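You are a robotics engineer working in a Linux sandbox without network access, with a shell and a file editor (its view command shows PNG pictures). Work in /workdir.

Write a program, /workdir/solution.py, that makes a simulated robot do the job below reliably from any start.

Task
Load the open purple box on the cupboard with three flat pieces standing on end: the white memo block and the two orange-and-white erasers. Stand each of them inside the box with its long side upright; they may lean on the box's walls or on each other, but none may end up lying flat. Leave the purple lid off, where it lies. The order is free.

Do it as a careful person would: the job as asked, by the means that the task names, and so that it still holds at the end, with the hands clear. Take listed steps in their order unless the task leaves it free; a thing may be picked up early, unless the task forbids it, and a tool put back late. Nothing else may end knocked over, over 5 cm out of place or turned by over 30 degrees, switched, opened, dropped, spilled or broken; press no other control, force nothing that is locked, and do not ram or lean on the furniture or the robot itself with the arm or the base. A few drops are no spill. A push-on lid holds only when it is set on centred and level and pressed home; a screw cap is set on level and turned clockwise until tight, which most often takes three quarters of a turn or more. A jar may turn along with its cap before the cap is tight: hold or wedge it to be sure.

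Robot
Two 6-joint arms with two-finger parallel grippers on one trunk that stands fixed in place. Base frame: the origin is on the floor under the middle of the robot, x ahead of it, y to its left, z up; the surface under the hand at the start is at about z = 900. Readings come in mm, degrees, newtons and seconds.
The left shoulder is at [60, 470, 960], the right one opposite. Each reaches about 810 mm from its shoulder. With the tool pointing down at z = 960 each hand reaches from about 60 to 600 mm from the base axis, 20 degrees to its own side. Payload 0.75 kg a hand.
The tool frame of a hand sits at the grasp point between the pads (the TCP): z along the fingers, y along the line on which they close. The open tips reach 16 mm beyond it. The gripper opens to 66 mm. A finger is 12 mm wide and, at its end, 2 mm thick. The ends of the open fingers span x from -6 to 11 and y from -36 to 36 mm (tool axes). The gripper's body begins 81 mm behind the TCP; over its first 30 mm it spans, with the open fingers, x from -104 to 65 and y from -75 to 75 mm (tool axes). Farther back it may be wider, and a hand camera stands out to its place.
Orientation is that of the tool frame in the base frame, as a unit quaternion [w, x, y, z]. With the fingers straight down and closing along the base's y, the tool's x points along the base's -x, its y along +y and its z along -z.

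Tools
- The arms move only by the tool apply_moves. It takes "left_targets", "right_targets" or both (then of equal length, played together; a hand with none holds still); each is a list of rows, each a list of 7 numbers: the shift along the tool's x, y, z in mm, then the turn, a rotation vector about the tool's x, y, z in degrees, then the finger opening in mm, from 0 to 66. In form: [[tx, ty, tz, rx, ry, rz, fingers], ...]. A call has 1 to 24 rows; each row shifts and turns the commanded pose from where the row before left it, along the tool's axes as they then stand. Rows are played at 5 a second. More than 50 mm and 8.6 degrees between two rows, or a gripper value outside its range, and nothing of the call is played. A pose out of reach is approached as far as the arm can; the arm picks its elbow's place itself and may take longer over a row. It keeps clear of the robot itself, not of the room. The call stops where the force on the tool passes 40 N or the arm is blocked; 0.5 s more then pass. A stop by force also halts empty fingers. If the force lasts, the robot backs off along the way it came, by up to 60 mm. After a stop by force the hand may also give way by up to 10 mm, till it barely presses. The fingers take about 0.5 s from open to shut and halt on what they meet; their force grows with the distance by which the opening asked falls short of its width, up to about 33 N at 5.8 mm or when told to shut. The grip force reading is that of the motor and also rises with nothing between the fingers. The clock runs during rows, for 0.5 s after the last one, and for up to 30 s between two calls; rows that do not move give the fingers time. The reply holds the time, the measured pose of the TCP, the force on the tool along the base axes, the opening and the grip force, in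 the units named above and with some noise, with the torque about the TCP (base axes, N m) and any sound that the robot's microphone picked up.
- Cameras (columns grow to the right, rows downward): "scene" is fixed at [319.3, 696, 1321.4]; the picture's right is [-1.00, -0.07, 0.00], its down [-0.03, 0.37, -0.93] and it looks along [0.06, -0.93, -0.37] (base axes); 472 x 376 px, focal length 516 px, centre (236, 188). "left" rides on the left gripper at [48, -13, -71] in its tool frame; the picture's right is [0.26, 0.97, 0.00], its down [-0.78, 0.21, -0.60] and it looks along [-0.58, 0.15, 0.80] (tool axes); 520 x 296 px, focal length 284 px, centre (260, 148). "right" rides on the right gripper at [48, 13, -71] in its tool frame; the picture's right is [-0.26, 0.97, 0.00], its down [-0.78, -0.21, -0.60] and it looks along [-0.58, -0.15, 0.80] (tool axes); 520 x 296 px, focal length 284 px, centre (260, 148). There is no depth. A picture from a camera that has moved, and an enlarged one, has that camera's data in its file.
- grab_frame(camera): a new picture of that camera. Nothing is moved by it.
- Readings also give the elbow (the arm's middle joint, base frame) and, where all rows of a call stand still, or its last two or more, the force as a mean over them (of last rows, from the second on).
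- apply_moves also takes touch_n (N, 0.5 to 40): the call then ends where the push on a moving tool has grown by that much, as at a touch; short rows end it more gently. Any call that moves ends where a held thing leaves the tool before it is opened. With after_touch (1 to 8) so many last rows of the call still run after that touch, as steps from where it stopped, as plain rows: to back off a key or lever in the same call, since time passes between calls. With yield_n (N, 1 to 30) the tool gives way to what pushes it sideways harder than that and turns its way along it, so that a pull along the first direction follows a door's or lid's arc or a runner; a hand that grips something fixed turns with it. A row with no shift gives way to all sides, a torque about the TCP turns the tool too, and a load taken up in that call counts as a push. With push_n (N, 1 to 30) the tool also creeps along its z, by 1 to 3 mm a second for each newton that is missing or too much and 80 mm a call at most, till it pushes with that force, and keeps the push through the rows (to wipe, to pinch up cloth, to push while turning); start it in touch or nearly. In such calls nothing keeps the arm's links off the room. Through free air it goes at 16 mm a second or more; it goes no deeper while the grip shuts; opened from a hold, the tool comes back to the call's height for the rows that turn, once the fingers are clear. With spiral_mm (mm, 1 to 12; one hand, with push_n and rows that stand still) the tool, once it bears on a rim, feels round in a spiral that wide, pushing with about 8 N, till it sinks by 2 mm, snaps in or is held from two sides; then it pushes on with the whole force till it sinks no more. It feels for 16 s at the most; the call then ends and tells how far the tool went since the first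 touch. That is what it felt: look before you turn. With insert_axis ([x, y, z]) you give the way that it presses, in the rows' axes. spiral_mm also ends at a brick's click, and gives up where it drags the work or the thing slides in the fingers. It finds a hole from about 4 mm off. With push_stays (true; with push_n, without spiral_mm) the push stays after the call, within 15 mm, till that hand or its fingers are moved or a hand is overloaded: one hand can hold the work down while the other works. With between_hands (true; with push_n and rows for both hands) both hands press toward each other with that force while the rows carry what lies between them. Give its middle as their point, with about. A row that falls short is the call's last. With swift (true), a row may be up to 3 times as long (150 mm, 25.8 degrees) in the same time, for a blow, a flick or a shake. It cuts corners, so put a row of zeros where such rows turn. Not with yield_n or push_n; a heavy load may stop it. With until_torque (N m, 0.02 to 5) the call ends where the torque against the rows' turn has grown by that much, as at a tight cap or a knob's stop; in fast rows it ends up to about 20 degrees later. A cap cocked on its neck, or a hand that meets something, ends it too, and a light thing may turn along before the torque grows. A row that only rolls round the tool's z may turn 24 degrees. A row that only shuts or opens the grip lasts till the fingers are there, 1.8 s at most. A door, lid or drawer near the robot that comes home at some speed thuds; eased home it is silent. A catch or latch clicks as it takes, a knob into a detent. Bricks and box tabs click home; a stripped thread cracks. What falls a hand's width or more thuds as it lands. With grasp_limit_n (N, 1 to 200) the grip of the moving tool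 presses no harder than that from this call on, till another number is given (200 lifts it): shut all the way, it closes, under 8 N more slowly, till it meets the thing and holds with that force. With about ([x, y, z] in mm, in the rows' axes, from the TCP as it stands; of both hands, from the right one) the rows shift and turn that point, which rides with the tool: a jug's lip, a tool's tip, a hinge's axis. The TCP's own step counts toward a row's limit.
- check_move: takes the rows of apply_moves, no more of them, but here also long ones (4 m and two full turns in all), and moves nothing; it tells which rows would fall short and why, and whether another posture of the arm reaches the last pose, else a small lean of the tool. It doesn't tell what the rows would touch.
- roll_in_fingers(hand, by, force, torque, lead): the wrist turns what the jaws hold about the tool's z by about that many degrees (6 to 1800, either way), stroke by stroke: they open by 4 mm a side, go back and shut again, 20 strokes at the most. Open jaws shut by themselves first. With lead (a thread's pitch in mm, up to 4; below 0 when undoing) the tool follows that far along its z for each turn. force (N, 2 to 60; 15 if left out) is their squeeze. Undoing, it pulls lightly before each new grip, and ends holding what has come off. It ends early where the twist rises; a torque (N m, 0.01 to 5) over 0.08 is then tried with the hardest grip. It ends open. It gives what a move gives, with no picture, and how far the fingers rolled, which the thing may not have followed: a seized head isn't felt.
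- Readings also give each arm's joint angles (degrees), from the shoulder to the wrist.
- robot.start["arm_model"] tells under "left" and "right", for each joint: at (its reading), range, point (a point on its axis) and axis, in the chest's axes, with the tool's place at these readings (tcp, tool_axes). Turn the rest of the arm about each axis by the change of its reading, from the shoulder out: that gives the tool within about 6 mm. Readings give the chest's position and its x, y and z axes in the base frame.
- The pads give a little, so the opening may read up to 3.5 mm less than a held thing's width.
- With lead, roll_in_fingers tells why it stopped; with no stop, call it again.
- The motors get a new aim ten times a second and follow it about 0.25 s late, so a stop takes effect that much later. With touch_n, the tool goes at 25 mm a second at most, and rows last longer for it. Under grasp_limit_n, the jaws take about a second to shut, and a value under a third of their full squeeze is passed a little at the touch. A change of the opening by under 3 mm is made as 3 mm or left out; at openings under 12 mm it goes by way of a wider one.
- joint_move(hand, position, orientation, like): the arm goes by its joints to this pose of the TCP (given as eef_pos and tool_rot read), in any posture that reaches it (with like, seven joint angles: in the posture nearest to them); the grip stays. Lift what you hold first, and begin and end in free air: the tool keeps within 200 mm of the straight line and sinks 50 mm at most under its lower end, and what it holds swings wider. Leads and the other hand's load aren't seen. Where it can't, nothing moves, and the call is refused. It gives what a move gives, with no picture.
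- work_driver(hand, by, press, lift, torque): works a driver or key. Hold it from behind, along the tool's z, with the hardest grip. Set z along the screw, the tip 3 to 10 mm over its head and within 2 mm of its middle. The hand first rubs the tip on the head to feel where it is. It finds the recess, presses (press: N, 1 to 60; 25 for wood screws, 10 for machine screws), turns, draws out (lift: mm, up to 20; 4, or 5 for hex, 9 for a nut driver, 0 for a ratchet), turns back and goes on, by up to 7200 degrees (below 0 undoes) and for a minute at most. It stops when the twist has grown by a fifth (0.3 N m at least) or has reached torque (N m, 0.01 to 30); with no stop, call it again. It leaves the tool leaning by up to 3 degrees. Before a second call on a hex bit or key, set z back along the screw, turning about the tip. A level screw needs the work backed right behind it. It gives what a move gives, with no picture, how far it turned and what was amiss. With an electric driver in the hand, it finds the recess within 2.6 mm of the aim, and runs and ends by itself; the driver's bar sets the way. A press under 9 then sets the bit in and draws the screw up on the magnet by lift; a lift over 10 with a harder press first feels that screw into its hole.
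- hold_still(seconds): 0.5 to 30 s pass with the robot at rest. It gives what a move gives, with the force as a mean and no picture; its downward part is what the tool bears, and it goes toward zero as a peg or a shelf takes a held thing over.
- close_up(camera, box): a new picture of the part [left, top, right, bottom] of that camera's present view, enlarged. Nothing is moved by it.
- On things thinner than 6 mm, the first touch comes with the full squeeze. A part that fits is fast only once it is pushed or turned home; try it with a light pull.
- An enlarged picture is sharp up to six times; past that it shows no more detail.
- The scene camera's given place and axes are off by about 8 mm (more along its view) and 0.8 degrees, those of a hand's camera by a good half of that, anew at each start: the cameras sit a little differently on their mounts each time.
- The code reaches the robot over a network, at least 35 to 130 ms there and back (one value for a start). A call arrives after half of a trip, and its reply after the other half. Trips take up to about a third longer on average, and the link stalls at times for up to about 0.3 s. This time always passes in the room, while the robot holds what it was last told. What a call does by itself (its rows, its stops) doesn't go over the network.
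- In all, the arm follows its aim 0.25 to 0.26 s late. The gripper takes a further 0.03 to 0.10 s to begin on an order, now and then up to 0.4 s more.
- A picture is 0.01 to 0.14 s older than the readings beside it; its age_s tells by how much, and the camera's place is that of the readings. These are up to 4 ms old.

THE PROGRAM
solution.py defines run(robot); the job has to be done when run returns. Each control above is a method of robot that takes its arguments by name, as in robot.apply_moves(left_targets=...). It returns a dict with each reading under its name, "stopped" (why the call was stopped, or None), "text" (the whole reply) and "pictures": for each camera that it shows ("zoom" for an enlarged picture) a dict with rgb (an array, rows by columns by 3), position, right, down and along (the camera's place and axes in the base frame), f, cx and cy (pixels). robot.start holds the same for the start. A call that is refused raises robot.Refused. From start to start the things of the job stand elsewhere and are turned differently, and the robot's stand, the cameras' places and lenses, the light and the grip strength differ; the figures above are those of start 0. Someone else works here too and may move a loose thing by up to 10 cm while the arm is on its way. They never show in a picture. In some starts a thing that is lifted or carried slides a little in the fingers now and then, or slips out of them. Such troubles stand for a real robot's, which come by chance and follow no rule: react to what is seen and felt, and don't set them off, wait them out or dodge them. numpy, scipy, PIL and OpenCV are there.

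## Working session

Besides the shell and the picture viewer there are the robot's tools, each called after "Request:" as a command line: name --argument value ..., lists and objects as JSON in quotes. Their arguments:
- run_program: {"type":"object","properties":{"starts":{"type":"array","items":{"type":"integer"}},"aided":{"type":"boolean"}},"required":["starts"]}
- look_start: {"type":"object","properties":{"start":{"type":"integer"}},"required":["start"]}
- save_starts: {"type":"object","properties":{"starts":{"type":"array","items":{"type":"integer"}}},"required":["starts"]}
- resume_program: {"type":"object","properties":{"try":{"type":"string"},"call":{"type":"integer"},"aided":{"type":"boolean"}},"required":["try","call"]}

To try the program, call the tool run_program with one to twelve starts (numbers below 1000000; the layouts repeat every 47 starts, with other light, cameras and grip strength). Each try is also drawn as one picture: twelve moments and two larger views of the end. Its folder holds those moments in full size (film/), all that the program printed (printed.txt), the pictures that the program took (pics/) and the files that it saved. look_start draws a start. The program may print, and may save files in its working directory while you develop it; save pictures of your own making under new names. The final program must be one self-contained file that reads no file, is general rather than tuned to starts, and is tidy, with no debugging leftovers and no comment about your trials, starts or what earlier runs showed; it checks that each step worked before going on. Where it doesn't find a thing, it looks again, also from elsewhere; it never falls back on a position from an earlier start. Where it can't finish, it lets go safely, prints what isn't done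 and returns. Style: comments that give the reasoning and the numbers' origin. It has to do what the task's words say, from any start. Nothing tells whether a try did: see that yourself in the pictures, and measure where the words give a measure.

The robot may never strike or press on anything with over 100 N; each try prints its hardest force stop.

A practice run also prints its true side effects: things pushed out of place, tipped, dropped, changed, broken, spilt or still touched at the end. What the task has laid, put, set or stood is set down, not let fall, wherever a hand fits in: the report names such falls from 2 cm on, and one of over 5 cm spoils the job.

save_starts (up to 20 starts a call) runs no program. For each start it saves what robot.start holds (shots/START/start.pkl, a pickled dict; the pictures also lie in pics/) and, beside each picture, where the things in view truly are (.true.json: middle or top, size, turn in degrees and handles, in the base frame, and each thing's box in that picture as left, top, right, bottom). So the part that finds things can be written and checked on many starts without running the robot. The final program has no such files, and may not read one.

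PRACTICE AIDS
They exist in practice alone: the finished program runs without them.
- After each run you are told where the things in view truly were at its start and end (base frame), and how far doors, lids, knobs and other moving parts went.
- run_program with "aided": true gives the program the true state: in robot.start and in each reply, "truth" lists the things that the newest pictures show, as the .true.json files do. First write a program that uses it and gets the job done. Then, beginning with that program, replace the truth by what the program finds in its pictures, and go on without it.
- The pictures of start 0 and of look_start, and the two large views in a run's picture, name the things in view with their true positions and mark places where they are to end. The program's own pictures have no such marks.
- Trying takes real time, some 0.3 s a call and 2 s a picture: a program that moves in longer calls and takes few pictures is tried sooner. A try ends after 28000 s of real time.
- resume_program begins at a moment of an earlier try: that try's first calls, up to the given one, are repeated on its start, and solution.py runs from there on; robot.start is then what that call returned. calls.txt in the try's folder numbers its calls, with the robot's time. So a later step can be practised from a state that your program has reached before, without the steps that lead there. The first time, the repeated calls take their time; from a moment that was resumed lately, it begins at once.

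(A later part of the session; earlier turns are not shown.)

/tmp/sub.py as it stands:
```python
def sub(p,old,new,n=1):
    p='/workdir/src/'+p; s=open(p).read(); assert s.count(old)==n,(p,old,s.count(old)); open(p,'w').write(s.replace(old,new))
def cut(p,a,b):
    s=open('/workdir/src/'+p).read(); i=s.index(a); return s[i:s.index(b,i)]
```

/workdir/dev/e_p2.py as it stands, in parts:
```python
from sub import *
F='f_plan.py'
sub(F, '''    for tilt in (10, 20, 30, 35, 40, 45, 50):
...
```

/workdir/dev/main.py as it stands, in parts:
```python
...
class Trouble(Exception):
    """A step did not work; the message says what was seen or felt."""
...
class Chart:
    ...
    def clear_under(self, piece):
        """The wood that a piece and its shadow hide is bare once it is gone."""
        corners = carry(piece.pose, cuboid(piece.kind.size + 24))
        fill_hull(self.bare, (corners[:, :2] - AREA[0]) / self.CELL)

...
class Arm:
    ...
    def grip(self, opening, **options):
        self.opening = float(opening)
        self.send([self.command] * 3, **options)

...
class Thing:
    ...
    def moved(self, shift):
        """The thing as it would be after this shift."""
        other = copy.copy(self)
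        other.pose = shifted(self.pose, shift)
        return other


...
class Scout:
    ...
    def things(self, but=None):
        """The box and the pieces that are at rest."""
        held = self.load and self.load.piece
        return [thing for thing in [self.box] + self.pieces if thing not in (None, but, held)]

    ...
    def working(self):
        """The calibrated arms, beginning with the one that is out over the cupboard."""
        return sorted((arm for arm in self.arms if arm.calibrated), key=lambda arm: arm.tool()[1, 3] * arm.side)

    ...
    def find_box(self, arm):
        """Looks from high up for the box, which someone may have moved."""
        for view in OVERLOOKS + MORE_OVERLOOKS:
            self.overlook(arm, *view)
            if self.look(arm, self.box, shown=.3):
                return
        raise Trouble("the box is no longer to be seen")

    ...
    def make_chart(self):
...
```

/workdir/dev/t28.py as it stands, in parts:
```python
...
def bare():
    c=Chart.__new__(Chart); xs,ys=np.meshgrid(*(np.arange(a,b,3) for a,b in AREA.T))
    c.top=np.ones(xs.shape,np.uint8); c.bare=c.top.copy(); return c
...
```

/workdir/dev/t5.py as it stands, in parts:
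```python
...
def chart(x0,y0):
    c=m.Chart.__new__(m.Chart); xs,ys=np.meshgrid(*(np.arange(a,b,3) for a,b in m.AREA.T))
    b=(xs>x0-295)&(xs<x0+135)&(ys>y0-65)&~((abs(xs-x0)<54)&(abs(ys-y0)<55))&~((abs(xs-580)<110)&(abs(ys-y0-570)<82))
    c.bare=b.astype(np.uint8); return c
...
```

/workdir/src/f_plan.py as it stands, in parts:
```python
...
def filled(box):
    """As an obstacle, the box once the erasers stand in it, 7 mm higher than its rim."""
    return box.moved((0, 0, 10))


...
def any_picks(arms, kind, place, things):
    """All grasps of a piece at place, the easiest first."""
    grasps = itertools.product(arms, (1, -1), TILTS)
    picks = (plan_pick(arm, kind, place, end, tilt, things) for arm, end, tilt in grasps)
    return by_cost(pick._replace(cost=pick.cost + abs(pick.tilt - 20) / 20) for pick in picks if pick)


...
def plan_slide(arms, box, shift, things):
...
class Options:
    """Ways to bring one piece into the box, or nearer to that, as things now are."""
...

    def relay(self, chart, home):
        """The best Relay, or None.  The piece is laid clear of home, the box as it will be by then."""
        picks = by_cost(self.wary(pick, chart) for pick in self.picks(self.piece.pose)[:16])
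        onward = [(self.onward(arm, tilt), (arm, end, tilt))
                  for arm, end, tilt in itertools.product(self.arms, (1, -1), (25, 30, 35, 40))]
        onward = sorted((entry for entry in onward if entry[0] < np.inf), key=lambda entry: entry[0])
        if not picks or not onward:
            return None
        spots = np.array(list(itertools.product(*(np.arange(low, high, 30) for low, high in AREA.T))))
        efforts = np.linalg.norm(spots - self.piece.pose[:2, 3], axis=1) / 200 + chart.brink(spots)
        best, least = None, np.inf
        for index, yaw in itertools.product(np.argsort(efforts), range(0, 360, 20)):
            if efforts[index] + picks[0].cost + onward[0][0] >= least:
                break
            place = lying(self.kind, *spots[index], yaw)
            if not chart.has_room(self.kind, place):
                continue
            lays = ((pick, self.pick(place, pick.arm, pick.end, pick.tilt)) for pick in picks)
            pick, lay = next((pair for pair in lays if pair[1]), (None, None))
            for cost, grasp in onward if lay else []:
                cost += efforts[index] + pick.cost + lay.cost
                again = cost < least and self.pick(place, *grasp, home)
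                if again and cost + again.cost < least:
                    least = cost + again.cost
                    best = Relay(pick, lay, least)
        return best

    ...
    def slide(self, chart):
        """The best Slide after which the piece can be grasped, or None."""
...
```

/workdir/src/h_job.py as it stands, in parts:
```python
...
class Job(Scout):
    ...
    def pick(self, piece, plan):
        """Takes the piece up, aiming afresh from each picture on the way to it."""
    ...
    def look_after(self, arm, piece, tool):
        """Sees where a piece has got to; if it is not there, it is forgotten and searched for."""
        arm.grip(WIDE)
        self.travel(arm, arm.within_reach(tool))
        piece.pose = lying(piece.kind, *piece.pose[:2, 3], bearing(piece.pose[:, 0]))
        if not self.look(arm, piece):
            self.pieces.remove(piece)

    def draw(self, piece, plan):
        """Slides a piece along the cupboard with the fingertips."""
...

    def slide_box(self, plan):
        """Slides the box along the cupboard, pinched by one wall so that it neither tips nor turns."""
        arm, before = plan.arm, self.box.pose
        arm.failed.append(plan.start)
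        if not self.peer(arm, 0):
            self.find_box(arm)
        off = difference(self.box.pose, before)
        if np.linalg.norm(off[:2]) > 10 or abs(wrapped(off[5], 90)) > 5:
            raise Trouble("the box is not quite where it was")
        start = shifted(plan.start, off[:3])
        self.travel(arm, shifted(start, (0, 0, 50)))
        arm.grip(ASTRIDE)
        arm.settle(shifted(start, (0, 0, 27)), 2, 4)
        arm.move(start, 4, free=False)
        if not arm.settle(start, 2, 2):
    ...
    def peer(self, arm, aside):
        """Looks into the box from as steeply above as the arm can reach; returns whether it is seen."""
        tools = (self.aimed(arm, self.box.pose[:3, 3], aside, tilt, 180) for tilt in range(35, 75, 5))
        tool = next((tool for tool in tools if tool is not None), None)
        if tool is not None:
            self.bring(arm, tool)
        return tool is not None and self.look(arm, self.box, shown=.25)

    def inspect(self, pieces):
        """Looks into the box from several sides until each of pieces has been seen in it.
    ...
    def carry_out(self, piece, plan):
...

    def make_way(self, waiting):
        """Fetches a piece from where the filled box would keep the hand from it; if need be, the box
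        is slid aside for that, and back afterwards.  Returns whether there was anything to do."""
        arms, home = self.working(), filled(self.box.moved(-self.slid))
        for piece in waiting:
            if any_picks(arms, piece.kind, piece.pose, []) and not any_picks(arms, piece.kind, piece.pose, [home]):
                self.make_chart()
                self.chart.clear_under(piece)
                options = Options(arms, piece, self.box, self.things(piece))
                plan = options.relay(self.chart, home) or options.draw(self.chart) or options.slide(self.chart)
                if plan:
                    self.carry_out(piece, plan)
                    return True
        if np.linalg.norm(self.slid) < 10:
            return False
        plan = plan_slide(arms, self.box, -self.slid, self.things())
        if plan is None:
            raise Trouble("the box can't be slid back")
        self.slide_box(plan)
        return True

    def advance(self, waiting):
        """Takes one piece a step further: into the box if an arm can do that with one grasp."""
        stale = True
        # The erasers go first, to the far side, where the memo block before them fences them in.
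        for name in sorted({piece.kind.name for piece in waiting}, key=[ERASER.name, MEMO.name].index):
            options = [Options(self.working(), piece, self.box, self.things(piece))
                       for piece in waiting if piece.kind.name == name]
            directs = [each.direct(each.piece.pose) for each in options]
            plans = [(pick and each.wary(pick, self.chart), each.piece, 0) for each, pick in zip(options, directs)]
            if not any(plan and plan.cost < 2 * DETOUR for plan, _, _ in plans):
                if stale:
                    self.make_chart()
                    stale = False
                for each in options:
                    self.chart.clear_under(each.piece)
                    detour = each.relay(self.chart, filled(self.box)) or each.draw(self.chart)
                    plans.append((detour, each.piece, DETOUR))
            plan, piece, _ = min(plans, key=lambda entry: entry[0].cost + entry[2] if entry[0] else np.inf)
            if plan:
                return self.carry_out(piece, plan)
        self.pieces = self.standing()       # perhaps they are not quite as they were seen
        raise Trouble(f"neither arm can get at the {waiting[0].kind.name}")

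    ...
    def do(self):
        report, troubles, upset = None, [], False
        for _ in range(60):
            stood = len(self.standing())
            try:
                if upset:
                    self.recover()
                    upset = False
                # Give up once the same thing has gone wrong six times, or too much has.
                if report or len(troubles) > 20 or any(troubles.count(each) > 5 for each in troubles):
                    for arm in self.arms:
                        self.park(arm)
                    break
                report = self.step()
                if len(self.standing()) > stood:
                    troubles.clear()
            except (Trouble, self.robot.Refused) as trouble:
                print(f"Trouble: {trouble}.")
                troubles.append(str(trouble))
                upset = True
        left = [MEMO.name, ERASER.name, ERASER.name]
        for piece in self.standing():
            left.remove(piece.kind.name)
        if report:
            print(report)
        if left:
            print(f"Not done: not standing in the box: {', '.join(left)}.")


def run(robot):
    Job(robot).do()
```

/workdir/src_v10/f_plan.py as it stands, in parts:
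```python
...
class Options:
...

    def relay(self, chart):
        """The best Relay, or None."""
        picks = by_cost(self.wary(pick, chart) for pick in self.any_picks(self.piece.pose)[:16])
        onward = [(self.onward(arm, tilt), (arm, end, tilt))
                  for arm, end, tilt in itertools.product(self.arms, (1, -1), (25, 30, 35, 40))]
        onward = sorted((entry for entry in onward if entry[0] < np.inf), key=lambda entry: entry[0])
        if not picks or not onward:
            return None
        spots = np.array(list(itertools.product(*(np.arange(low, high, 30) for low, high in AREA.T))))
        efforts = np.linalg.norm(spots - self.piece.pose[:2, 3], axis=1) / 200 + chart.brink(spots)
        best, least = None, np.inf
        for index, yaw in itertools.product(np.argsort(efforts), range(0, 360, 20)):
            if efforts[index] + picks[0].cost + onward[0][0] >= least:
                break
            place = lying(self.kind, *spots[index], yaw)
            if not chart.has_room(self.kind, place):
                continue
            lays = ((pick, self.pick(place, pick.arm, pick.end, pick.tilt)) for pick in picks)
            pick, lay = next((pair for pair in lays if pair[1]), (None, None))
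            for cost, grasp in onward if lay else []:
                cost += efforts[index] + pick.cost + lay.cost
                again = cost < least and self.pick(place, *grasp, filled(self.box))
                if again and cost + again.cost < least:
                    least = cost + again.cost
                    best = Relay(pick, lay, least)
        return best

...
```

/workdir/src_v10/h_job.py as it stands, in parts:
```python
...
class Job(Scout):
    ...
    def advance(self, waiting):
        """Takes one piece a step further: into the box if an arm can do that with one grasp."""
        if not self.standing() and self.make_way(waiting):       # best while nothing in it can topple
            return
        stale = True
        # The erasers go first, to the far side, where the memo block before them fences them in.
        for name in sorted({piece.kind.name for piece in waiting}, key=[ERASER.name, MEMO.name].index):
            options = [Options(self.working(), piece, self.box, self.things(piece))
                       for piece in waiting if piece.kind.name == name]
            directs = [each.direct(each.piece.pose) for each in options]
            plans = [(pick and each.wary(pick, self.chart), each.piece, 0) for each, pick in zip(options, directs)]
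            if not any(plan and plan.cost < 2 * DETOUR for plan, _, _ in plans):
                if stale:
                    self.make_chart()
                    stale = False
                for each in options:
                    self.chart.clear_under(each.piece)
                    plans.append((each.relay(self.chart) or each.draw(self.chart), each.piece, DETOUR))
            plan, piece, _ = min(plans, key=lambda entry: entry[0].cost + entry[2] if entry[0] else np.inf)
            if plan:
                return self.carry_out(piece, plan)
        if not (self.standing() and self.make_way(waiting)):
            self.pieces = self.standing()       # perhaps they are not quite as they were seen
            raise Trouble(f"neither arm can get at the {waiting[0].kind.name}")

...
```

```bash
cd /workdir; cat src/c_vision.py
```

```text
# ------------------------------------------------------------------------------------- vision

def camera_frame(shot):
    """The camera's pose as the robot reports it (x right, y down, z along the view)."""
    left, _, right = np.linalg.svd(np.array([shot["right"], shot["down"], shot["along"]]).T)
    return pose(left @ right, shot["position"])


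def sample(image, pixels):
    return cv2.remap(image, pixels[..., 0].astype(np.float32), pixels[..., 1].astype(np.float32),
                     cv2.INTER_LINEAR, borderMode=cv2.BORDER_REPLICATE)


def fill_hull(mask, pixels, value=1):
    hull = cv2.convexHull(np.clip(pixels, -9000, 9000).astype(np.float32))
    cv2.fillConvexPoly(mask, np.round(hull * 8).astype(np.int32), value, shift=3)


def chroma(rgb):
    """Red and blue against green, as logarithms, which shadows hardly change; and brightness."""
    smooth = cv2.GaussianBlur(rgb, (0, 0), .8)
    logs = np.log(smooth + 4)
    return logs[..., 0] - logs[..., 1], logs[..., 2] - logs[..., 1], smooth.max(2)


class Picture:
    """A picture with a map (0 to 1) for each colour of the job, and of what is hidden."""

    WOOD = np.array([.16, -.33])    # chroma of the cupboard under neutral light

    def __init__(self, shot, cast=None):
        self.rgb = shot["rgb"].astype(np.float32)
        self.focal = shot["f"]
        self.centre = np.array([shot["cx"], shot["cy"]]) - .5
        self.hidden = np.zeros(self.rgb.shape[:2], np.float32)
        self.joints = self.camera = None      # the arm's joints and the camera's pose, set by the arm
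        red, blue, value = chroma(self.rgb)
        # The wood tells the camera's colour cast and exposure.
        wood = (red > .04) & (red < .33) & (blue < -.18) & (blue > -.55) & (value > 50)
        enough = wood.sum() > 2000
        if cast is None:
            cast = np.array([np.median(red[wood]), np.median(blue[wood])]) - self.WOOD if enough else np.zeros(2)
        self.cast = cast
        red, blue = red - cast[0], blue - cast[1]
        value = value / (np.median(value[wood]) if enough else 100)
        # White reads (-.06, -.02), orange (.65, -1.3), purple (.25, .38); shadowed white leans
        # halfway to the wood.  The fingers are under .4 of the wood's brightness.
        maps = dict(white=ramp(blue - red, -.5, -.2) * ramp(red + blue, .45, .2) * ramp(value, .15, .28),
                    orange=ramp(red - blue, .75, 1.3) * ramp(red, .25, .45),
                    purple=ramp(red + blue, 0, .4) * ramp(blue, -.15, .1),
                    wood=ramp(red - blue, .2, .35) * ramp(red - blue, 1.1, .9) * ramp(red, .02, .08),
                    dark=ramp(value, .62, .38))
        maps["bright"] = maps["white"] * ramp(value, .55, .8)    # the memo's top, unlike grey things
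        self.colour = {name: image.astype(np.float32) for name, image in maps.items()}

    def project(self, points):
        """Pixels of points given in the camera's frame."""
        return points[..., :2] / np.maximum(points[..., 2:], 1) * self.focal + self.centre

    def inside(self, pixels, margin=0):
        return ((pixels >= margin) & (pixels <= np.array(self.hidden.shape[::-1]) - 1 - margin)).all(-1)

    def shows(self, points):
        """The share of a convex solid's outline (camera's frame) that is in view and not hidden."""
        pixels = self.project(silhouette(self, points)[0])
        return (self.inside(pixels, 4) & (sample(self.hidden, pixels[None])[0] < .5)).mean()

    def lacks(self, colour, points):
        """Whether much of what is in view of a convex solid (camera's frame) is not of its colour."""
        mask = np.zeros(self.hidden.shape, np.uint8)
        fill_hull(mask, self.project(points))
        shown = self.colour[colour][mask > self.hidden]
        return len(shown) > 1000 and shown.mean() < .7

    def hide(self, points, margin=2, window=None):
        """Marks what a convex solid (camera's frame) covers, but for a window in it."""
        mask = np.zeros(self.hidden.shape, np.uint8)
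        fill_hull(mask, self.project(points))
        if window is not None:
            fill_hull(mask, self.project(window), 0)
        self.hidden = np.maximum(self.hidden, cv2.dilate(mask, np.ones((2 * margin + 1,) * 2, np.uint8)))


def along_edges(picture, starts, ends, inner):
    """Points every few pixels along edges (camera's frame), with the picture's normals that point
    away from the pixel inner."""
    first, last = picture.project(starts), picture.project(ends)
    lengths = np.linalg.norm(last - first, axis=1) + 1e-9
    normals = (last - first)[:, ::-1] * [1, -1] / lengths[:, None]
    normals *= np.sign(((first - inner) * normals).sum(1))[:, None]
    total = np.r_[0, np.cumsum(lengths)]
    marks = np.arange(1, total[-1], max(4, total[-1] / 600))
    edge = np.searchsorted(total, marks, "right") - 1
    share = ((marks - total[edge]) / lengths[edge])[:, None]
    near, far = starts[edge], ends[edge]
    share = share / far[:, 2:] / ((1 - share) / near[:, 2:] + share / far[:, 2:])   # perspective
    return near + share * (far - near), normals[edge]


def silhouette(picture, points):
    pixels = picture.project(points)
    ring = points[cv2.convexHull(pixels.astype(np.float32), returnPoints=False).ravel()]
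    return along_edges(picture, ring, np.roll(ring, -1, 0), pixels.mean(0))


def outlines(picture, kind, seen):
    """(colour, points, normals) of each outline that the thing shows at the pose seen."""
    points, normals = silhouette(picture, carry(seen, kind.hull))
    if kind.sleeve is None:
        return [(kind.colour, points, normals)]
    section, start, end = kind.sleeve
    along = carry(inverse(seen), points)[:, 0]
    bare = (along < start - .5) | (along > end + 1)
    found = [(kind.colour, points[bare], normals[bare])]
    # The sleeve's outline is the border of those of its faces that look towards the camera.
    count = len(section)
    rings = [carry(seen, np.c_[np.full(count, x), section]) for x in (start, end)]
    step = np.roll(section, -1, 0) - section
    facing = ((inverse(seen)[1:3, 3] - section) * step[:, ::-1] * [1, -1]).sum(1) > 0
    faces, rims = np.flatnonzero(facing), np.flatnonzero(facing != np.roll(facing, 1))
    if len(faces):
        starts = np.vstack([rings[0][faces], rings[1][faces], rings[0][rims]])
        ends = np.vstack([rings[0][(faces + 1) % count], rings[1][(faces + 1) % count], rings[1][rims]])
        found.append(("orange", *along_edges(picture, starts, ends, picture.project(starts).mean(0))))
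    return found


def find_edges(picture, colour, points, normals, reach):
    """Where the colour ends, within reach pixels along each normal.  Returns the places, which of
    them were found, and which could have been (in view and not hidden)."""
    pixels = picture.project(points)
    steps = np.arange(-reach - 3, reach + 4.)
    lines = pixels[:, None] + normals[:, None] * steps[:, None]
    at = np.arange(3, len(steps) - 3)

    def fall(profile):
        sums = np.cumsum(np.concatenate([0 * profile[:, :1], profile], 1), 1)
        return (sums[:, at] - sums[:, at - 3] - sums[:, at + 4] + sums[:, at + 1]) / 3

    # Plain contrast counts too where the colour goes on, as before the grey wall; and anywhere near
    # the outline, since a shadowed face takes on the wood's hue.
    shade = sample(picture.colour[colour], lines)
    tangents = normals[:, None, ::-1] * [1, -1]
    logs = np.log(sum(sample(picture.rgb, lines + aside * tangents) for aside in (-2, 0, 2)) + 24)
    change = np.linalg.norm(fall(logs), axis=2)
    drop = fall(shade) + .45 * np.maximum(ramp(change, .03, .16) * shade[:, -3:].mean(1, keepdims=True),
                                          ramp(change, .05, .25) * (reach <= 4))
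    best = np.argmax(drop * (1 - .3 * (steps[at] / (reach + .1)) ** 2), 1)
    edges = pixels + normals * steps[at][best][:, None]
    # To a fraction of a pixel: how much of a short line across the edge has the inner colour.
    across = np.arange(-3.5, 3.6, .5)[:, None]
    for _ in range(2):
        line = sample(picture.rgb, edges[:, None] + normals[:, None] * across)
        outer = line[:, -3:].mean(1)
        contrast = line[:, :3].mean(1) - outer
        strength = (contrast ** 2).sum(1) + 1e-6
        share = np.clip(((line[:, 2:-2] - outer[:, None]) * contrast[:, None]).sum(2) / strength[:, None], -.2, 1.2)
        edges = edges + normals * np.clip((share.mean(1) - .5) * 5.5, -1.5, 1.5)[:, None]

    def in_view(places):
        covered = sample(picture.hidden, places[:, None] + normals[:, None] * across[::7]).max(1)
        return picture.inside(places, 4) & (covered < .5)

    visible = in_view(pixels)
    return edges, visible & in_view(edges) & (drop[np.arange(len(best)), best] > .35) & (strength > 80), visible


# seen: the thing's pose in the camera's frame; weight: the inverse covariance of a change of it;
# match: the share of its visible outline that lies on an edge; shown: the share that is visible.
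Fit = namedtuple("Fit", "seen weight match shown")


def convincing(fit, match, shown):
    return fit is not None and fit.match > match and fit.shown > shown


def best_fit(fits):
    return max(fits, key=lambda fit: fit.match if fit else 0)


def fit_outline(picture, trace, guess, spread, reaches):
    """Moves the outlines trace(pose) onto the picture's edges, narrowing the search pass by pass.
    spread is the covariance of the guess.  Returns None if hardly any edge is found."""
    seen, prior = guess, np.linalg.inv(spread)
    for reach in reaches:
        parts = [(points, normals, *find_edges(picture, colour, points, normals, reach))
                 for colour, points, normals in trace(seen) if len(points)]
        if not parts:
            return None
        points, normals, edges, found, visible = (np.concatenate(column) for column in zip(*parts))
        if found.sum() < 8:
            return None
        own, normals, edges = carry(inverse(seen), points[found]), normals[found], edges[found]
        for _ in range(3):
            points = carry(seen, own)
            miss = ((edges - picture.project(points)) * normals).sum(1)
            depth = points[:, 2:]
            slope = np.c_[normals, -(normals * points[:, :2]).sum(1) / depth[:, 0]] * picture.focal / depth
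            slope = np.c_[slope, np.cross(points - seen[:3, 3], slope) * DEG]
            # An edge point is good to .3 px, but neighbours err alike: count twenty at the most.
            trust = min(1, 20 / len(miss)) / .3 ** 2 / (1 + (miss / max(.5, reach / 4)) ** 2)
            weight = slope.T @ (slope * trust[:, None])
            pull = slope.T @ (trust * miss) - prior @ difference(seen, guess)
            seen = nudged(seen, np.linalg.solve(weight + prior, pull))
    # On an edge means within a pixel, or within the .3 mm to which the models are true.
    on_edge = np.abs(miss) < max(1, .3 * picture.focal / np.median(depth))
    return Fit(seen, weight, on_edge.sum() / visible.sum(), visible.mean())


def fit_thing(picture, kind, guess, spread, slack):
    """Fits a thing whose guessed outline may be up to slack mm off."""
    first = np.clip(slack * picture.focal / guess[2, 3], 3, 40)
    reaches = np.round(np.geomspace(first, 2, 7)).astype(int)
    return fit_outline(picture, lambda seen: outlines(picture, kind, seen), guess, spread, [reaches[0], *reaches])


def fit_mount(picture, mount, opening):
    """The camera's pose in the tool frame, from where the fingertips are in its picture."""
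    def trace(tool):
        for side in (-1, 1):
            points, normals = silhouette(picture, carry(tool, finger(side, opening)))
            tip = carry(inverse(tool), points)[:, 2] > -18      # farther back the wedge is not true
            yield "dark", points[tip], normals[tip]

    # The description gives about 4 mm and half a degree for the mount's error.  So near the lens that
    # is many pixels, and the fingers' own shading can catch a fit, so it is begun from all round.
    spread, reaches = np.diag([4, 4, 4, .5, .5, .5]) ** 2, (25, 20, 12, 8, 5, 3, 3, 2)
    fit = best_fit(fit_outline(picture, trace, shifted(inverse(mount), shift), spread, reaches)
                   for shift in itertools.product((0, -8, 8), repeat=3))
    return inverse(fit.seen) if convincing(fit, .9, .7) else None


class Overhead:
    """A picture redrawn on a level plane as seen from above, where a thing has one size everywhere."""

    def __init__(self, picture, height, low, high, cell):
        self.picture, self.height, self.low, self.cell = picture, height, np.array(low, float), cell
        xs, ys = np.meshgrid(*(np.arange(a, b, cell) for a, b in zip(low, high)))
        points = carry(inverse(picture.camera), np.dstack([xs, ys, np.full(xs.shape, height)]))
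        self.pixels = picture.project(points)
        self.known = (picture.inside(self.pixels) & (points[..., 2] > 20)
                      & (sample(picture.hidden, self.pixels) < .5))

    def colour(self, name, unknown):
        return np.where(self.known, sample(self.picture.colour[name], self.pixels), unknown).astype(np.float32)

    def cells(self, points):
        """Where points appear on the plane, looking from the camera."""
        eye = self.picture.camera[:3, 3]
        rays = points - eye
        return (eye[:2] + rays[:, :2] * (self.height - eye[2]) / np.minimum(rays[:, 2:], -1) - self.low) / self.cell

    def scores(self, kind, end, place):
        """How well the thing, looking as it would at place, fits each cell: (score, yaw) maps.
        The score is the share of its colours inside its outline less that just outside."""
        middle = self.cells(resting(kind, end, *place, 0)[None, :3, 3])[0]
        solids = [(self.colour("bright" if kind is MEMO and not end else kind.colour, .4), kind.hull)]
        if kind.sleeve:
            section, first, last = kind.sleeve
            solids.append((self.colour("orange", .4), layers((section, first), (section, last))[:, [2, 0, 1]]))
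        yaws, maps = np.arange(0, 90 if kind is BOX else kind.symmetry, 10), []
        for yaw in yaws:
            drawn = [self.cells(carry(resting(kind, end, *place, yaw), points)) - middle for _, points in solids]
            half = min(int(np.abs(drawn[0]).max()) + 4, 60)
            stencil = np.zeros((2 * half + 1,) * 2, np.uint8)
            for label, cells in enumerate(drawn, 1):
                fill_hull(stencil, cells + half, label)
            border = (cv2.dilate(stencil, np.ones((5, 5), np.uint8)) > 0) & (stencil == 0)
            border = border / max(border.sum(), 1)
            maps.append(sum(cv2.filter2D(colour, -1, (stencil == label) / np.count_nonzero(stencil) - border,
                                         borderType=cv2.BORDER_REPLICATE)
                            for label, (colour, _) in enumerate(solids, 1)))
        return np.max(maps, 0), yaws[np.argmax(maps, 0)]


def search(picture, kind, low, high, end=0):
    """Poses between the corners low and high where the thing may rest on the cupboard, best first."""
    height, length = resting(kind, end, 0, 0, 0)[2, 3], kind.size[0]
    cell = length / 25
    plan = Overhead(picture, height, np.subtract(low, length), np.add(high, length), cell)
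    if not plan.known.any():
        return []
    score, _ = plan.scores(kind, end, plan.low + np.argwhere(plan.known).mean(0)[::-1] * cell)
    found = []
    for _ in range(4):
        _, best, _, spot = cv2.minMaxLoc(score)
        if best < .25:
            break
        cv2.circle(score, spot, 12, -1, -1)
        # How much of its sides a thing shows depends on where it is, so score it again there.
        place = plan.low + np.array(spot) * cell
        near = Overhead(picture, height, place - 1.8 * length, place + 1.8 * length, cell)
        local, yaws = near.scores(kind, end, place)
        around = np.zeros(local.shape, np.uint8)
        cv2.circle(around, (len(local) // 2,) * 2, 10, 1, -1)
        _, best, _, spot = cv2.minMaxLoc(local, around)
        place = near.low + np.array(spot) * cell
        if best > .35 and all(np.linalg.norm(place - other[:2, 3]) > kind.size[1] for _, other in found):
            found.append((best, resting(kind, end, *place, yaws[spot[::-1]])))
    return [place for _, place in sorted(found, key=lambda entry: -entry[0])]


class Chart:
    """Where the cupboard's top is bare wood, by the vote of several pictures."""

    CELL = 3

    def __init__(self, pictures):
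        plans = [Overhead(picture, TABLE, *AREA, self.CELL) for picture in pictures]
        wood, views = sum(plan.colour("wood", 0) for plan in plans), sum(plan.known for plan in plans)
        self.bare = cv2.medianBlur((wood > .6 * np.maximum(views, 1)).astype(np.uint8), 5)
        # The whole top is the hull of the largest bare patch.
        _, labels = cv2.connectedComponents(self.bare)
        self.top = np.zeros_like(self.bare)
        if labels.any():
            fill_hull(self.top, np.argwhere(labels == np.bincount(labels[labels > 0]).argmax())[:, ::-1])

    def depth_in(self, mask, points):
        """How far points lie inside one of the two maps."""
        cells = (points[None, :, :2] - AREA[0]) / self.CELL
        return sample(cv2.distanceTransform(mask, cv2.DIST_L2, 3), cells)[0] * self.CELL

    def is_on_top(self, place):
        return self.depth_in(self.top, place[None, :3, 3])[0] > 10

    def brink(self, points):
        """A cost for having a piece high over these points, from where a slip could send it over an edge."""
        return np.maximum(0, 110 - self.depth_in(self.top, points)) / 8

    def clear_under(self, piece):
        """The wood that a piece and its shadow hide is bare once it is gone."""
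        corners = carry(piece.pose, cuboid(piece.kind.size + 24))
        fill_hull(self.bare, (corners[:, :2] - AREA[0]) / self.CELL)

    def refuges(self, place):
        """Shifts from place, the best first, to where a piece could fall without harm: it may
        tumble a hand's width, and should neither go over an edge nor land on anything."""
        shifts = np.array(list(itertools.product(range(-160, 161, 20), range(-160, 161, 20), [0])))
        inside, room = self.depth_in(self.top, place + shifts), self.depth_in(self.bare, place + shifts)
        worth = np.minimum(inside, 150) + np.minimum(room, 70) / 2 - np.linalg.norm(shifts, axis=1) / 4
        order = np.argsort(-worth)
        return shifts[order[:np.flatnonzero(~shifts[order].any(1))[0]]]      # those better than staying

    def is_bare(self, points):
        """Whether all under the hull of these points is."""
        cells = (points[:, :2] - AREA[0]) / self.CELL
        mask = np.zeros_like(self.bare)
        fill_hull(mask, cells)
        return (cells > 0).all() and (cells < self.bare.shape[::-1]).all() and self.bare[mask > 0].all()

    def has_room(self, kind, place):
        """Whether a piece can be laid there, with 18 mm all round for the fingers."""
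        return self.is_bare(carry(place, cuboid(kind.size + 36)))
```

View /workdir/runs/053_start469/film.png

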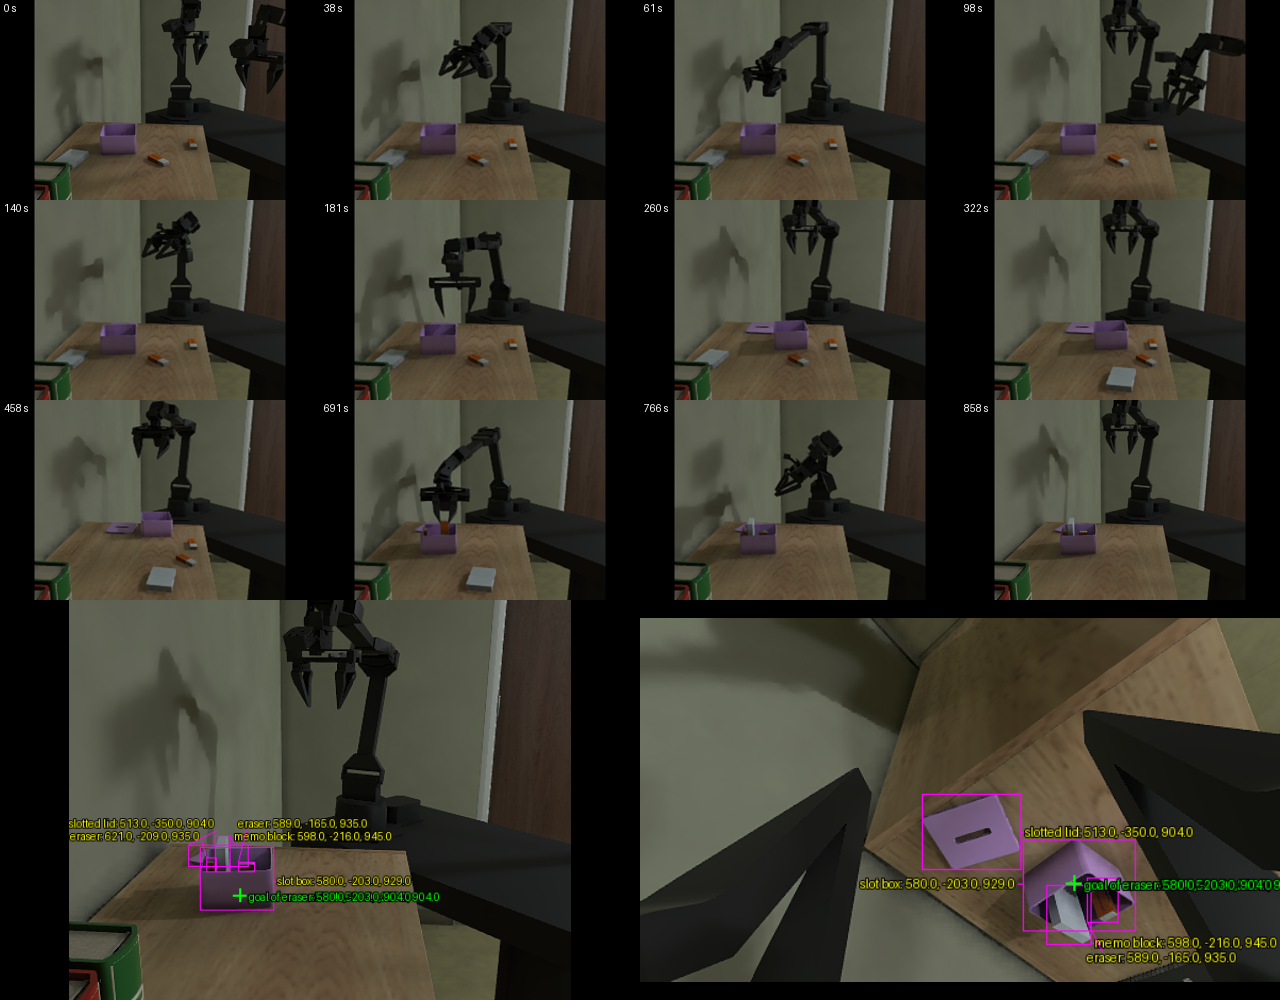

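View /workdir/runs/053_start469/chart295.png

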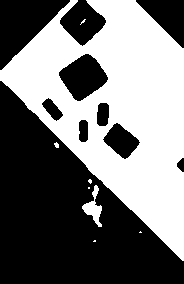

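```bash
cd /workdir; python3 - <<'E'
import sys; sys.path.insert(0,'/workdir/dev')
from sub import *
f='src/h_job.py'
import inspect, sub as S
print(inspect.getsource(S))
E
cat dev/extra.py
```

```text
def sub(p,old,new,n=1):
    p='/workdir/src/'+p; s=open(p).read(); assert s.count(old)==n,(p,old,s.count(old)); open(p,'w').write(s.replace(old,new))
def cut(p,a,b):
    s=open('/workdir/src/'+p).read(); i=s.index(a); return s[i:s.index(b,i)]

import numpy as np
def install(m,hook,log,state,PICS,FITS,tr,P):
    r1=lambda v:np.round(v,1)
    def chb(j): state['h0']=j.load.hold
    def ch(ok,j):
        a,p,h=j.load[:3]; d=m.difference(h,state['h0']); f=FITS[-1]['fit']
        big=np.abs(m.carry(h,p.kind.hull)-m.carry(state['h0'],p.kind.hull)).max()>2.5
        log(('' if big or not ok else ' ')+'hold#%d'%(len(PICS)-1),ok,f and '%.2f/%.2f'%f[2:4],r1(d),'at',P(a.tool()@h),'w',a.width,tr())
    hook(m.Job,'check_hold',ch,chb)
    hook(m.Job,'seen_standing',lambda r,j,a,p: log((' ' if r else '')+'standing#%d'%(len(PICS)-1),r,p.kind.name[:4],FITS[-1]['fit'] and '%.2f/%.2f'%FITS[-1]['fit'][2:4],r1(p.pose[:3,3]),'lean %.0f'%np.degrees(np.arccos(abs(p.pose[2,0])))))
    hook(m.Job,'put',lambda r,j: log('PUT done',tr()))
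    hook(m.Job,'let_go',None,lambda j,o: log('let go',P(j.load.arm.tool()@j.load.hold),'q',np.round(j.load.arm.joints[[2,4]])))
    hook(m.Job,'lay',None,lambda j,pl: log('LAY',r1(pl.grasp[:3,3])))
    hook(m.Job,'draw',lambda r,j,p,pl: log('drawn',P(p.pose)),lambda j,p,pl: log('DRAW',P(p.pose),'->',r1(pl.place[:2,3]),'open %.0f'%pl.opening))
    hook(m.Job,'recover',None,lambda j: log('RECOVER',tr()))
    import cv2
    hook(m.Job,'make_chart',lambda r,j: cv2.imwrite('chart%d.png'%state['calls'],j.chart.bare*255))

    hook(m.Job,'lower',lambda r,j,s,d: log('lowered' if r else 'BLOCKED',r1(m.difference(j.load.arm.tool(),d))))
    hook(m.Job,'inspect',lambda r,j,p: log('inspected, unseen',[x.kind.name for x in r]))
    hook(m.Job,'find_box',None,lambda j,a: log('FIND BOX'))
    hook(m.Picture,'lacks',lambda r,p,c,x: log('lacks#%d'%(len(PICS)-1),r))
    hook(m.Arm,'inch',lambda r,a,p: log('inched',a.name,r1(m.difference(a.tool(),a.tool(p[-1])))))
    hook(m.Job,'hoist',lambda r,j,p: log('hoist',[np.round(t[:3,3]).tolist() for t in r],'%.1fs'%state['dt']))
    mode=open('/workdir/dev/mode.txt').read().split()
    if 'press' in mode:
        t0=m.touches; m.touches=lambda a,p:[t for t in t0(a,p) if not t.hooked]
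    if 'boxmove' in mode:
        g=np.random.default_rng(); v0=m.Job.aim_into_box; seen=set()
        def aim(j):
            if id(j.load.piece) not in seen:
                seen.add(id(j.load.piece))
                for i in range(50):
                    d=m.rot_z(g.uniform(0,360))[:,0]*g.uniform(50,100); c=j.box.pose[:3,3]
                    ch=m.pose(place=c+d)@m.pose(m.rot_z(g.uniform(-20,20)))@m.pose(place=-c)
                    if d[0]<25: break
                for t in [j.box]+j.standing(): t.pose=ch@t.pose
                j.survey.spots=j.survey.spots+[np.r_[j.box.pose[:2,3],m.bearing(j.box.pose[:,0])]]; j.box.spot=None
                j.survey.spots=j.survey.spots[:-1]
                log('FAKE BOX',P(j.box.pose))
            return v0(j)
        m.Job.aim_into_box=aim
    hook(m.Job,'seen_fallen',lambda r,j,a,p: log('fallen#%d'%(len(PICS)-1),r,FITS[-1]['fit'] and '%.2f/%.2f'%FITS[-1]['fit'][2:4],P(p.pose)))
    if 'topple' in mode:
        # lets an eraser go leaning backwards, to practise fetching it out again
        l0=m.Job.let_go; count=[0]; which=int(mode[mode.index('topple')+1])
        def lg(j,o):
            a,p,h,_=j.load; T=a.tool()@h
            if p.kind.name=='eraser' and abs(T[2,0])>.9:
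                count[0]+=1
                if count[0]==which:
                    f=m.rot_z(m.bearing(a.tool()[:,2])); foot=T[:3,3]-(0,0,31)
                    R=m.pose(place=foot+(0,0,1.5)-3*f[:,0])@m.pose(f@m.rot_y(-15)@f.T)@m.pose(place=-foot)
                    t=a.tool(); a.move(m.shifted(t,(0,0,4)),3); a.move(R@t,3); log('TOPPLING')
                    l0(j,o); a.rest(); p.pose=T; a.move(m.shifted(t,(0,0,3)),3); return
            l0(j,o)
        m.Job.let_go=lg
    hook(m.Job,'slide_box',lambda r,j,p: log('slid',P(j.box.pose),r1(j.slid)),lambda j,p: log('SLIDE',P(j.box.pose),'->',r1(p.shift[:2]),'head %.0f tilt %.0f cost %.1f'%(m.bearing(p.start[:,2]),np.degrees(np.arccos(-p.start[2,2])),p.cost)))
    hook(m.Job,'make_way',lambda r,j,w: log(' make_way',r,'%.0fs'%state['dt']))
```

```bash
cd /workdir; cp -r src src_v11; python3 - <<'E'
import sys; sys.path.insert(0,'/workdir/dev')
from sub import *
f='h_job.py'
sub(f, cut(f,'    def make_way(self, waiting):','    def advance(self'), '''    def make_way(self, waiting):
        """Fetches a piece from where the filled box would keep the hand from it; if need be, the box
        is slid aside for that, and back afterwards.  Returns whether there was anything to do."""
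        arms, aside = self.working(), np.linalg.norm(self.slid) > 10
        home = self.box.moved(-self.slid) if aside else self.box
        for piece in waiting:
            if any_picks(arms, piece.kind, piece.pose, []) and not any_picks(arms, piece.kind, piece.pose, [filled(home)]):
                self.make_chart()
                self.chart.clear_under(piece)
                options = Options(arms, piece, home, self.things(piece))
                # The box is slid from its own place only, so that it goes back over wood that was seen bare.
                plan = options.relay(self.chart) or options.draw(self.chart) or (not aside and options.slide(self.chart))
                if plan:
                    self.carry_out(piece, plan)
                    return True
        if aside:
            plan = plan_slide(arms, self.box, -self.slid, self.things())
            if plan is None:
                raise Trouble("the box can't be slid back")
            self.slide_box(plan)
        return aside

''')
sub(f,'each.relay(self.chart, filled(self.box))','each.relay(self.chart)')
sub(f,'''        if not self.peer(arm, 0):
            self.find_box(arm)
        off = difference''','''        self.see_box_afresh(arm)
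        off = difference''')
sub(f,'''        arm.grip(WIDE)
        if not self.peer(arm, 0):
            self.find_box(arm)
''','''        arm.grip(WIDE)
        assumed = self.box.pose
        self.see_box_afresh(arm)
        self.slid = self.slid + (self.box.pose - assumed)[:3, 3] * (1, 1, 0)
        if np.linalg.norm((self.box.pose - before)[:2, 3]) < np.linalg.norm(plan.shift) / 2:
            raise Trouble("the box does not slide")
''')
sub(f,'''    def slide_box(self, plan):''','''    def see_box_afresh(self, arm):
        if not self.peer(arm, 0):
            self.find_box(arm)

    def slide_box(self, plan):''')
sub(f,'''            print(f"Not done: not standing in the box: {', '.join(left)}.")
''','''            print(f"Not done: not standing in the box: {', '.join(left)}.")
        if np.linalg.norm(self.slid) > 20:
            print("Not done: the box has not been slid back to its place.")
''')
f='f_plan.py'
sub(f,'''    def relay(self, chart, home):
        """The best Relay, or None.  The piece is laid clear of home, the box as it will be by then."""''','''    def relay(self, chart):
        """The best Relay, or None.  The piece is laid where the filled box won't be in the way."""''')
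sub(f,'self.pick(place, *grasp, home)','self.pick(place, *grasp, filled(self.box))')
E
awk 'length>120{print FILENAME": "FNR}' src/*.py; cat dev/t36.py; cat dev/mode.txt
```

```text
src/h_job.py: 425
src/h_job.py: 430
from t33 import *
for f in('052_start469/chart129','050_start422/chart131','050_start46/chart129'):
    f=sorted(glob.glob('../runs/'+f.split('/')[0]+'/chart???.png'))[0]; print(f)
    chart=chart_of(f)
    memo=Thing(MEMO,lying(MEMO,733,-210,35)); box=Thing(BOX,lying(BOX,587.6,-201.5,55))
    e=[Thing(ERASER,lying(ERASER,555,-57,94)),Thing(ERASER,lying(ERASER,406,-71,50))]
    t0=time.time(); o=Options(arms,memo,box,[box]+e); chart.clear_under(memo); home=filled(box)
    print(len(any_picks(arms,MEMO,memo.pose,[])),len(any_picks(arms,MEMO,memo.pose,[home])),o.relay(chart,home),o.draw(chart),time.time()-t0)
    p=o.slide(chart); print(p and (p.shift.round(),p.cost),time.time()-t0)
    b=box.moved(p.shift); t0=time.time()
    r=Options(arms,memo,b,[b]+e).relay(chart,home); print(r and (r.pick.tilt,r.pick.cost,r.lay.grasp[:3,3],bearing(r.lay.grasp[:,2]),r.cost),time.time()-t0)
    q=plan_slide(arms,b,-p.shift,[b]+e); print(q.cost)
```

```bash
cd /workdir; python3 - <<'E'
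import sys; sys.path.insert(0,'/workdir/dev')
from sub import *
f='h_job.py'
sub(f,'''            if any_picks(arms, piece.kind, piece.pose, []) and not any_picks(arms, piece.kind, piece.pose, [filled(home)]):
''','''            kind, place = piece.kind, piece.pose
            if any_picks(arms, kind, place, []) and not any_picks(arms, kind, place, [filled(home)]):
''')
sub(f,'''                # The box is slid from its own place only, so that it goes back over wood that was seen bare.
                plan = options.relay(self.chart) or options.draw(self.chart) or (not aside and options.slide(self.chart))
''','''                plan = options.relay(self.chart) or options.draw(self.chart)
                # The box is slid from its own place only, so that it goes back over wood that was seen bare.
                if not plan and not aside:
                    plan = options.slide(self.chart)
''')
E
awk 'length>120{print FILENAME": "FNR}' src/*.py; ./build.sh; cd dev; sed -i 's/relay(chart,home)/relay(chart)/g; s/Options(arms,memo,b,\[b\]+e)/Options(arms,memo,box,[b]+e)/' t36.py; python3 t36.py; cat ../solution.py; cat mode.txt
```

```text
../runs/052_start469/chart129.png
5 0 None None 1.8877527713775635
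(array([-94.,  34.,   0.]), np.float64(-4.93897464279305)) 3.0748543739318848
(np.float64(37.5), np.float64(1.1649036405254662), array([583.54577649,  -2.19772919, 919.61163016]), np.float64(40.0), np.float64(2.6064114463267876)) 12.982511520385742
0.0
../runs/050_start422/chart131.png
5 0 None None 2.777390718460083
(array([-94.,  34.,   0.]), np.float64(-4.93897464279305)) 4.417355060577393
(np.float64(37.5), np.float64(1.1649036405254662), array([523.54577649,  27.80227081, 919.61163016]), np.float64(40.0), np.float64(0.6391063472308889)) 12.307998180389404
0.0
../runs/050_start46/chart129.png
5 0 None None 1.8992817401885986
(array([-94.,  34.,   0.]), np.float64(-4.93897464279305)) 3.063004493713379
(np.float64(37.5), np.float64(1.1649036405254662), array([523.54577649,  27.80227081, 919.61163016]), np.float64(40.0), np.float64(0.6391063472308889)) 11.095220804214478
0.0
import sys; sys.path.insert(0,'/workdir/dev')
from wrap import run
```

Request:
run_program --starts '[657,704,751,631]' --aided true

```text
start 657: the program ran to its end; ended at 741 s after 623 calls; force stops 1, the hardest at 40 N; side effects: none; picture: runs/054_start657/film.png
truly, at the start (base frame, mm): memo block middle [727.0, -210.0, 907.0], turned -55.0 degrees; slot box top [581.0, -201.0, 904.0], turned -125.0 degrees; eraser middle [549.0, -57.0, 906.0], turned 94.0 degrees; eraser middle [400.0, -71.0, 906.0], turned 50.0 degrees; slotted lid middle [488.0, -332.0, 904.0], turned -45.0 degrees; slot box middle [581.0, -201.0, 929.0], turned -125.0 degrees
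truly, at the end (base frame, mm): memo block middle [586.0, -185.0, 945.0], turned 144.0 degrees; slot box top [580.0, -203.0, 904.0], turned -126.0 degrees; eraser middle [605.0, -230.0, 935.0], turned 24.0 degrees; eraser middle [616.0, -183.0, 935.0], turned -156.0 degrees; slotted lid middle [488.0, -332.0, 904.0], turned -45.0 degrees; slot box middle [580.0, -203.0, 929.0], turned -126.0 degrees
Trouble: the memo block is not quite where it was.
All three pieces were stood in the box.
done t 741.2 calls 623

start 704: the program ran to its end; ended at 685 s after 553 calls; force stops 0; side effects: none; picture: runs/054_start704/film.png
truly, at the start (base frame, mm): memo block middle [727.0, -211.0, 907.0], turned -56.0 degrees; eraser middle [549.0, -57.0, 906.0], turned 94.0 degrees; eraser middle [400.0, -71.0, 906.0], turned 50.0 degrees; slotted lid middle [488.0, -332.0, 904.0], turned -45.0 degrees; slot box middle [581.0, -201.0, 929.0], turned -125.0 degrees
truly, at the end (base frame, mm): memo block middle [589.0, -186.0, 945.0], turned 145.0 degrees; slot box top [579.0, -200.0, 904.0], turned -125.0 degrees; eraser middle [605.0, -228.0, 935.0], turned -164.0 degrees; eraser middle [616.0, -180.0, 935.0], turned -163.0 degrees; slotted lid middle [488.0, -332.0, 904.0], turned -45.0 degrees; slot box middle [579.0, -200.0, 929.0], turned -125.0 degrees
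truly, parts that move: right cupboard door slides from 0 (shut) to 335 (open) mm: 0 at the start, 0 to 0 on the way, 0 at the end
All three pieces were stood in the box.
done t 684.7 calls 553

start 751: the program ran to its end; ended at 1377 s after 1084 calls; force stops 11, the hardest at 40 N; side effects: none; picture: runs/054_start751/film.png
truly, at the start (base frame, mm): memo block middle [727.0, -211.0, 907.0], turned -56.0 degrees; eraser middle [549.0, -57.0, 906.0], turned 94.0 degrees; eraser middle [400.0, -71.0, 906.0], turned 50.0 degrees; slotted lid middle [488.0, -332.0, 904.0], turned -45.0 degrees; slot box middle [581.0, -201.0, 929.0], turned -125.0 degrees
truly, at the end (base frame, mm): memo block middle [476.0, -176.0, 907.0], turned -29.0 degrees; eraser middle [602.0, -226.0, 935.0], turned 0.0 degrees; eraser middle [606.0, -172.0, 935.0], turned 179.0 degrees; slotted lid middle [488.0, -332.0, 904.0], turned -45.0 degrees; slot box middle [579.0, -198.0, 929.0], turned -125.0 degrees
truly, parts that move: right cupboard door slides from 0 (shut) to 335 (open) mm: 0 at the start, 0 to 0 on the way, 0 at the end
Trouble: the memo block is no longer where it was.
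Trouble: the right arm stopped in row 16 (right hand): the arm was blocked (hand on something outside); the commanded pose is now the measured one.
Trouble: the right arm stopped (right hand): the force on the tool passed its limit at 40 N (the readings are from after the stop); the commanded pose is now the measured one.
Trouble: the right arm stopped (right hand): the force on the tool passed its limit at 40 N (the readings are from after the stop); the commanded pose is now the measured one.
Trouble: the right arm stopped in row 6 (right hand): the force on the tool passed its limit at 40 N (the readings are from after the stop); the commanded pose is now the measured one.
Trouble: the right arm stopped in row 5 (right hand): the force on the tool passed its limit at 40 N (the readings are from after the stop); the commanded pose is now the measured one.
Trouble: the right arm stopped in row 5 (right hand): the force on the tool passed its limit at 40 N (the readings are from after the stop); the commanded pose is now the measured one.
Trouble: the right arm stopped in row 5 (right hand): the force on the tool passed its limit at 40 N (the readings are from after the stop); the commanded pose is now the measured one.
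Trouble: the right arm stopped in row 5 (right hand): the force on the tool passed its limit at 40 N (the readings are from after the stop); the commanded pose is now the measured one.
Trouble: the right arm stopped in row 5 (right hand): the force on the tool passed its limit at 40 N (the readings are from after the stop); the commanded pose is now the measured one.
Trouble: the right arm stopped in row 5 (right hand): the force on the tool passed its limit at 40 N (the readings are from after the stop); the commanded pose is now the measured one.
Not done: not standing in the box: memo block.
done t 1377.1 calls 1084

start 631: the program ran to its end; ended at 442 s after 393 calls; force stops 0; side effects: none; picture: runs/054_start631/film.png
truly, at the start (base frame, mm): memo block middle [592.0, 258.0, 907.0], turned 93.0 degrees; slot box top [396.0, 120.0, 904.0], turned 12.0 degrees; eraser middle [379.0, 265.0, 906.0], turned -7.0 degrees; eraser middle [526.0, 55.0, 906.0], turned 134.0 degrees; slot box middle [396.0, 120.0, 929.0], turned 12.0 degrees; notebook middle [580.0, 480.0, 906.0], turned 90.0 degrees; book middle [543.0, 626.0, 1017.0], turned -90.0 degrees
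truly, at the end (base frame, mm): memo block middle [414.0, 123.0, 945.0], turned -79.0 degrees; slot box top [396.0, 120.0, 904.0], turned 12.0 degrees; eraser middle [387.0, 80.0, 935.0], turned 150.0 degrees; eraser middle [432.0, 114.0, 935.0], turned -30.0 degrees; slot box middle [396.0, 120.0, 929.0], turned 12.0 degrees
All three pieces were stood in the box.
done t 442.0 calls 393
```

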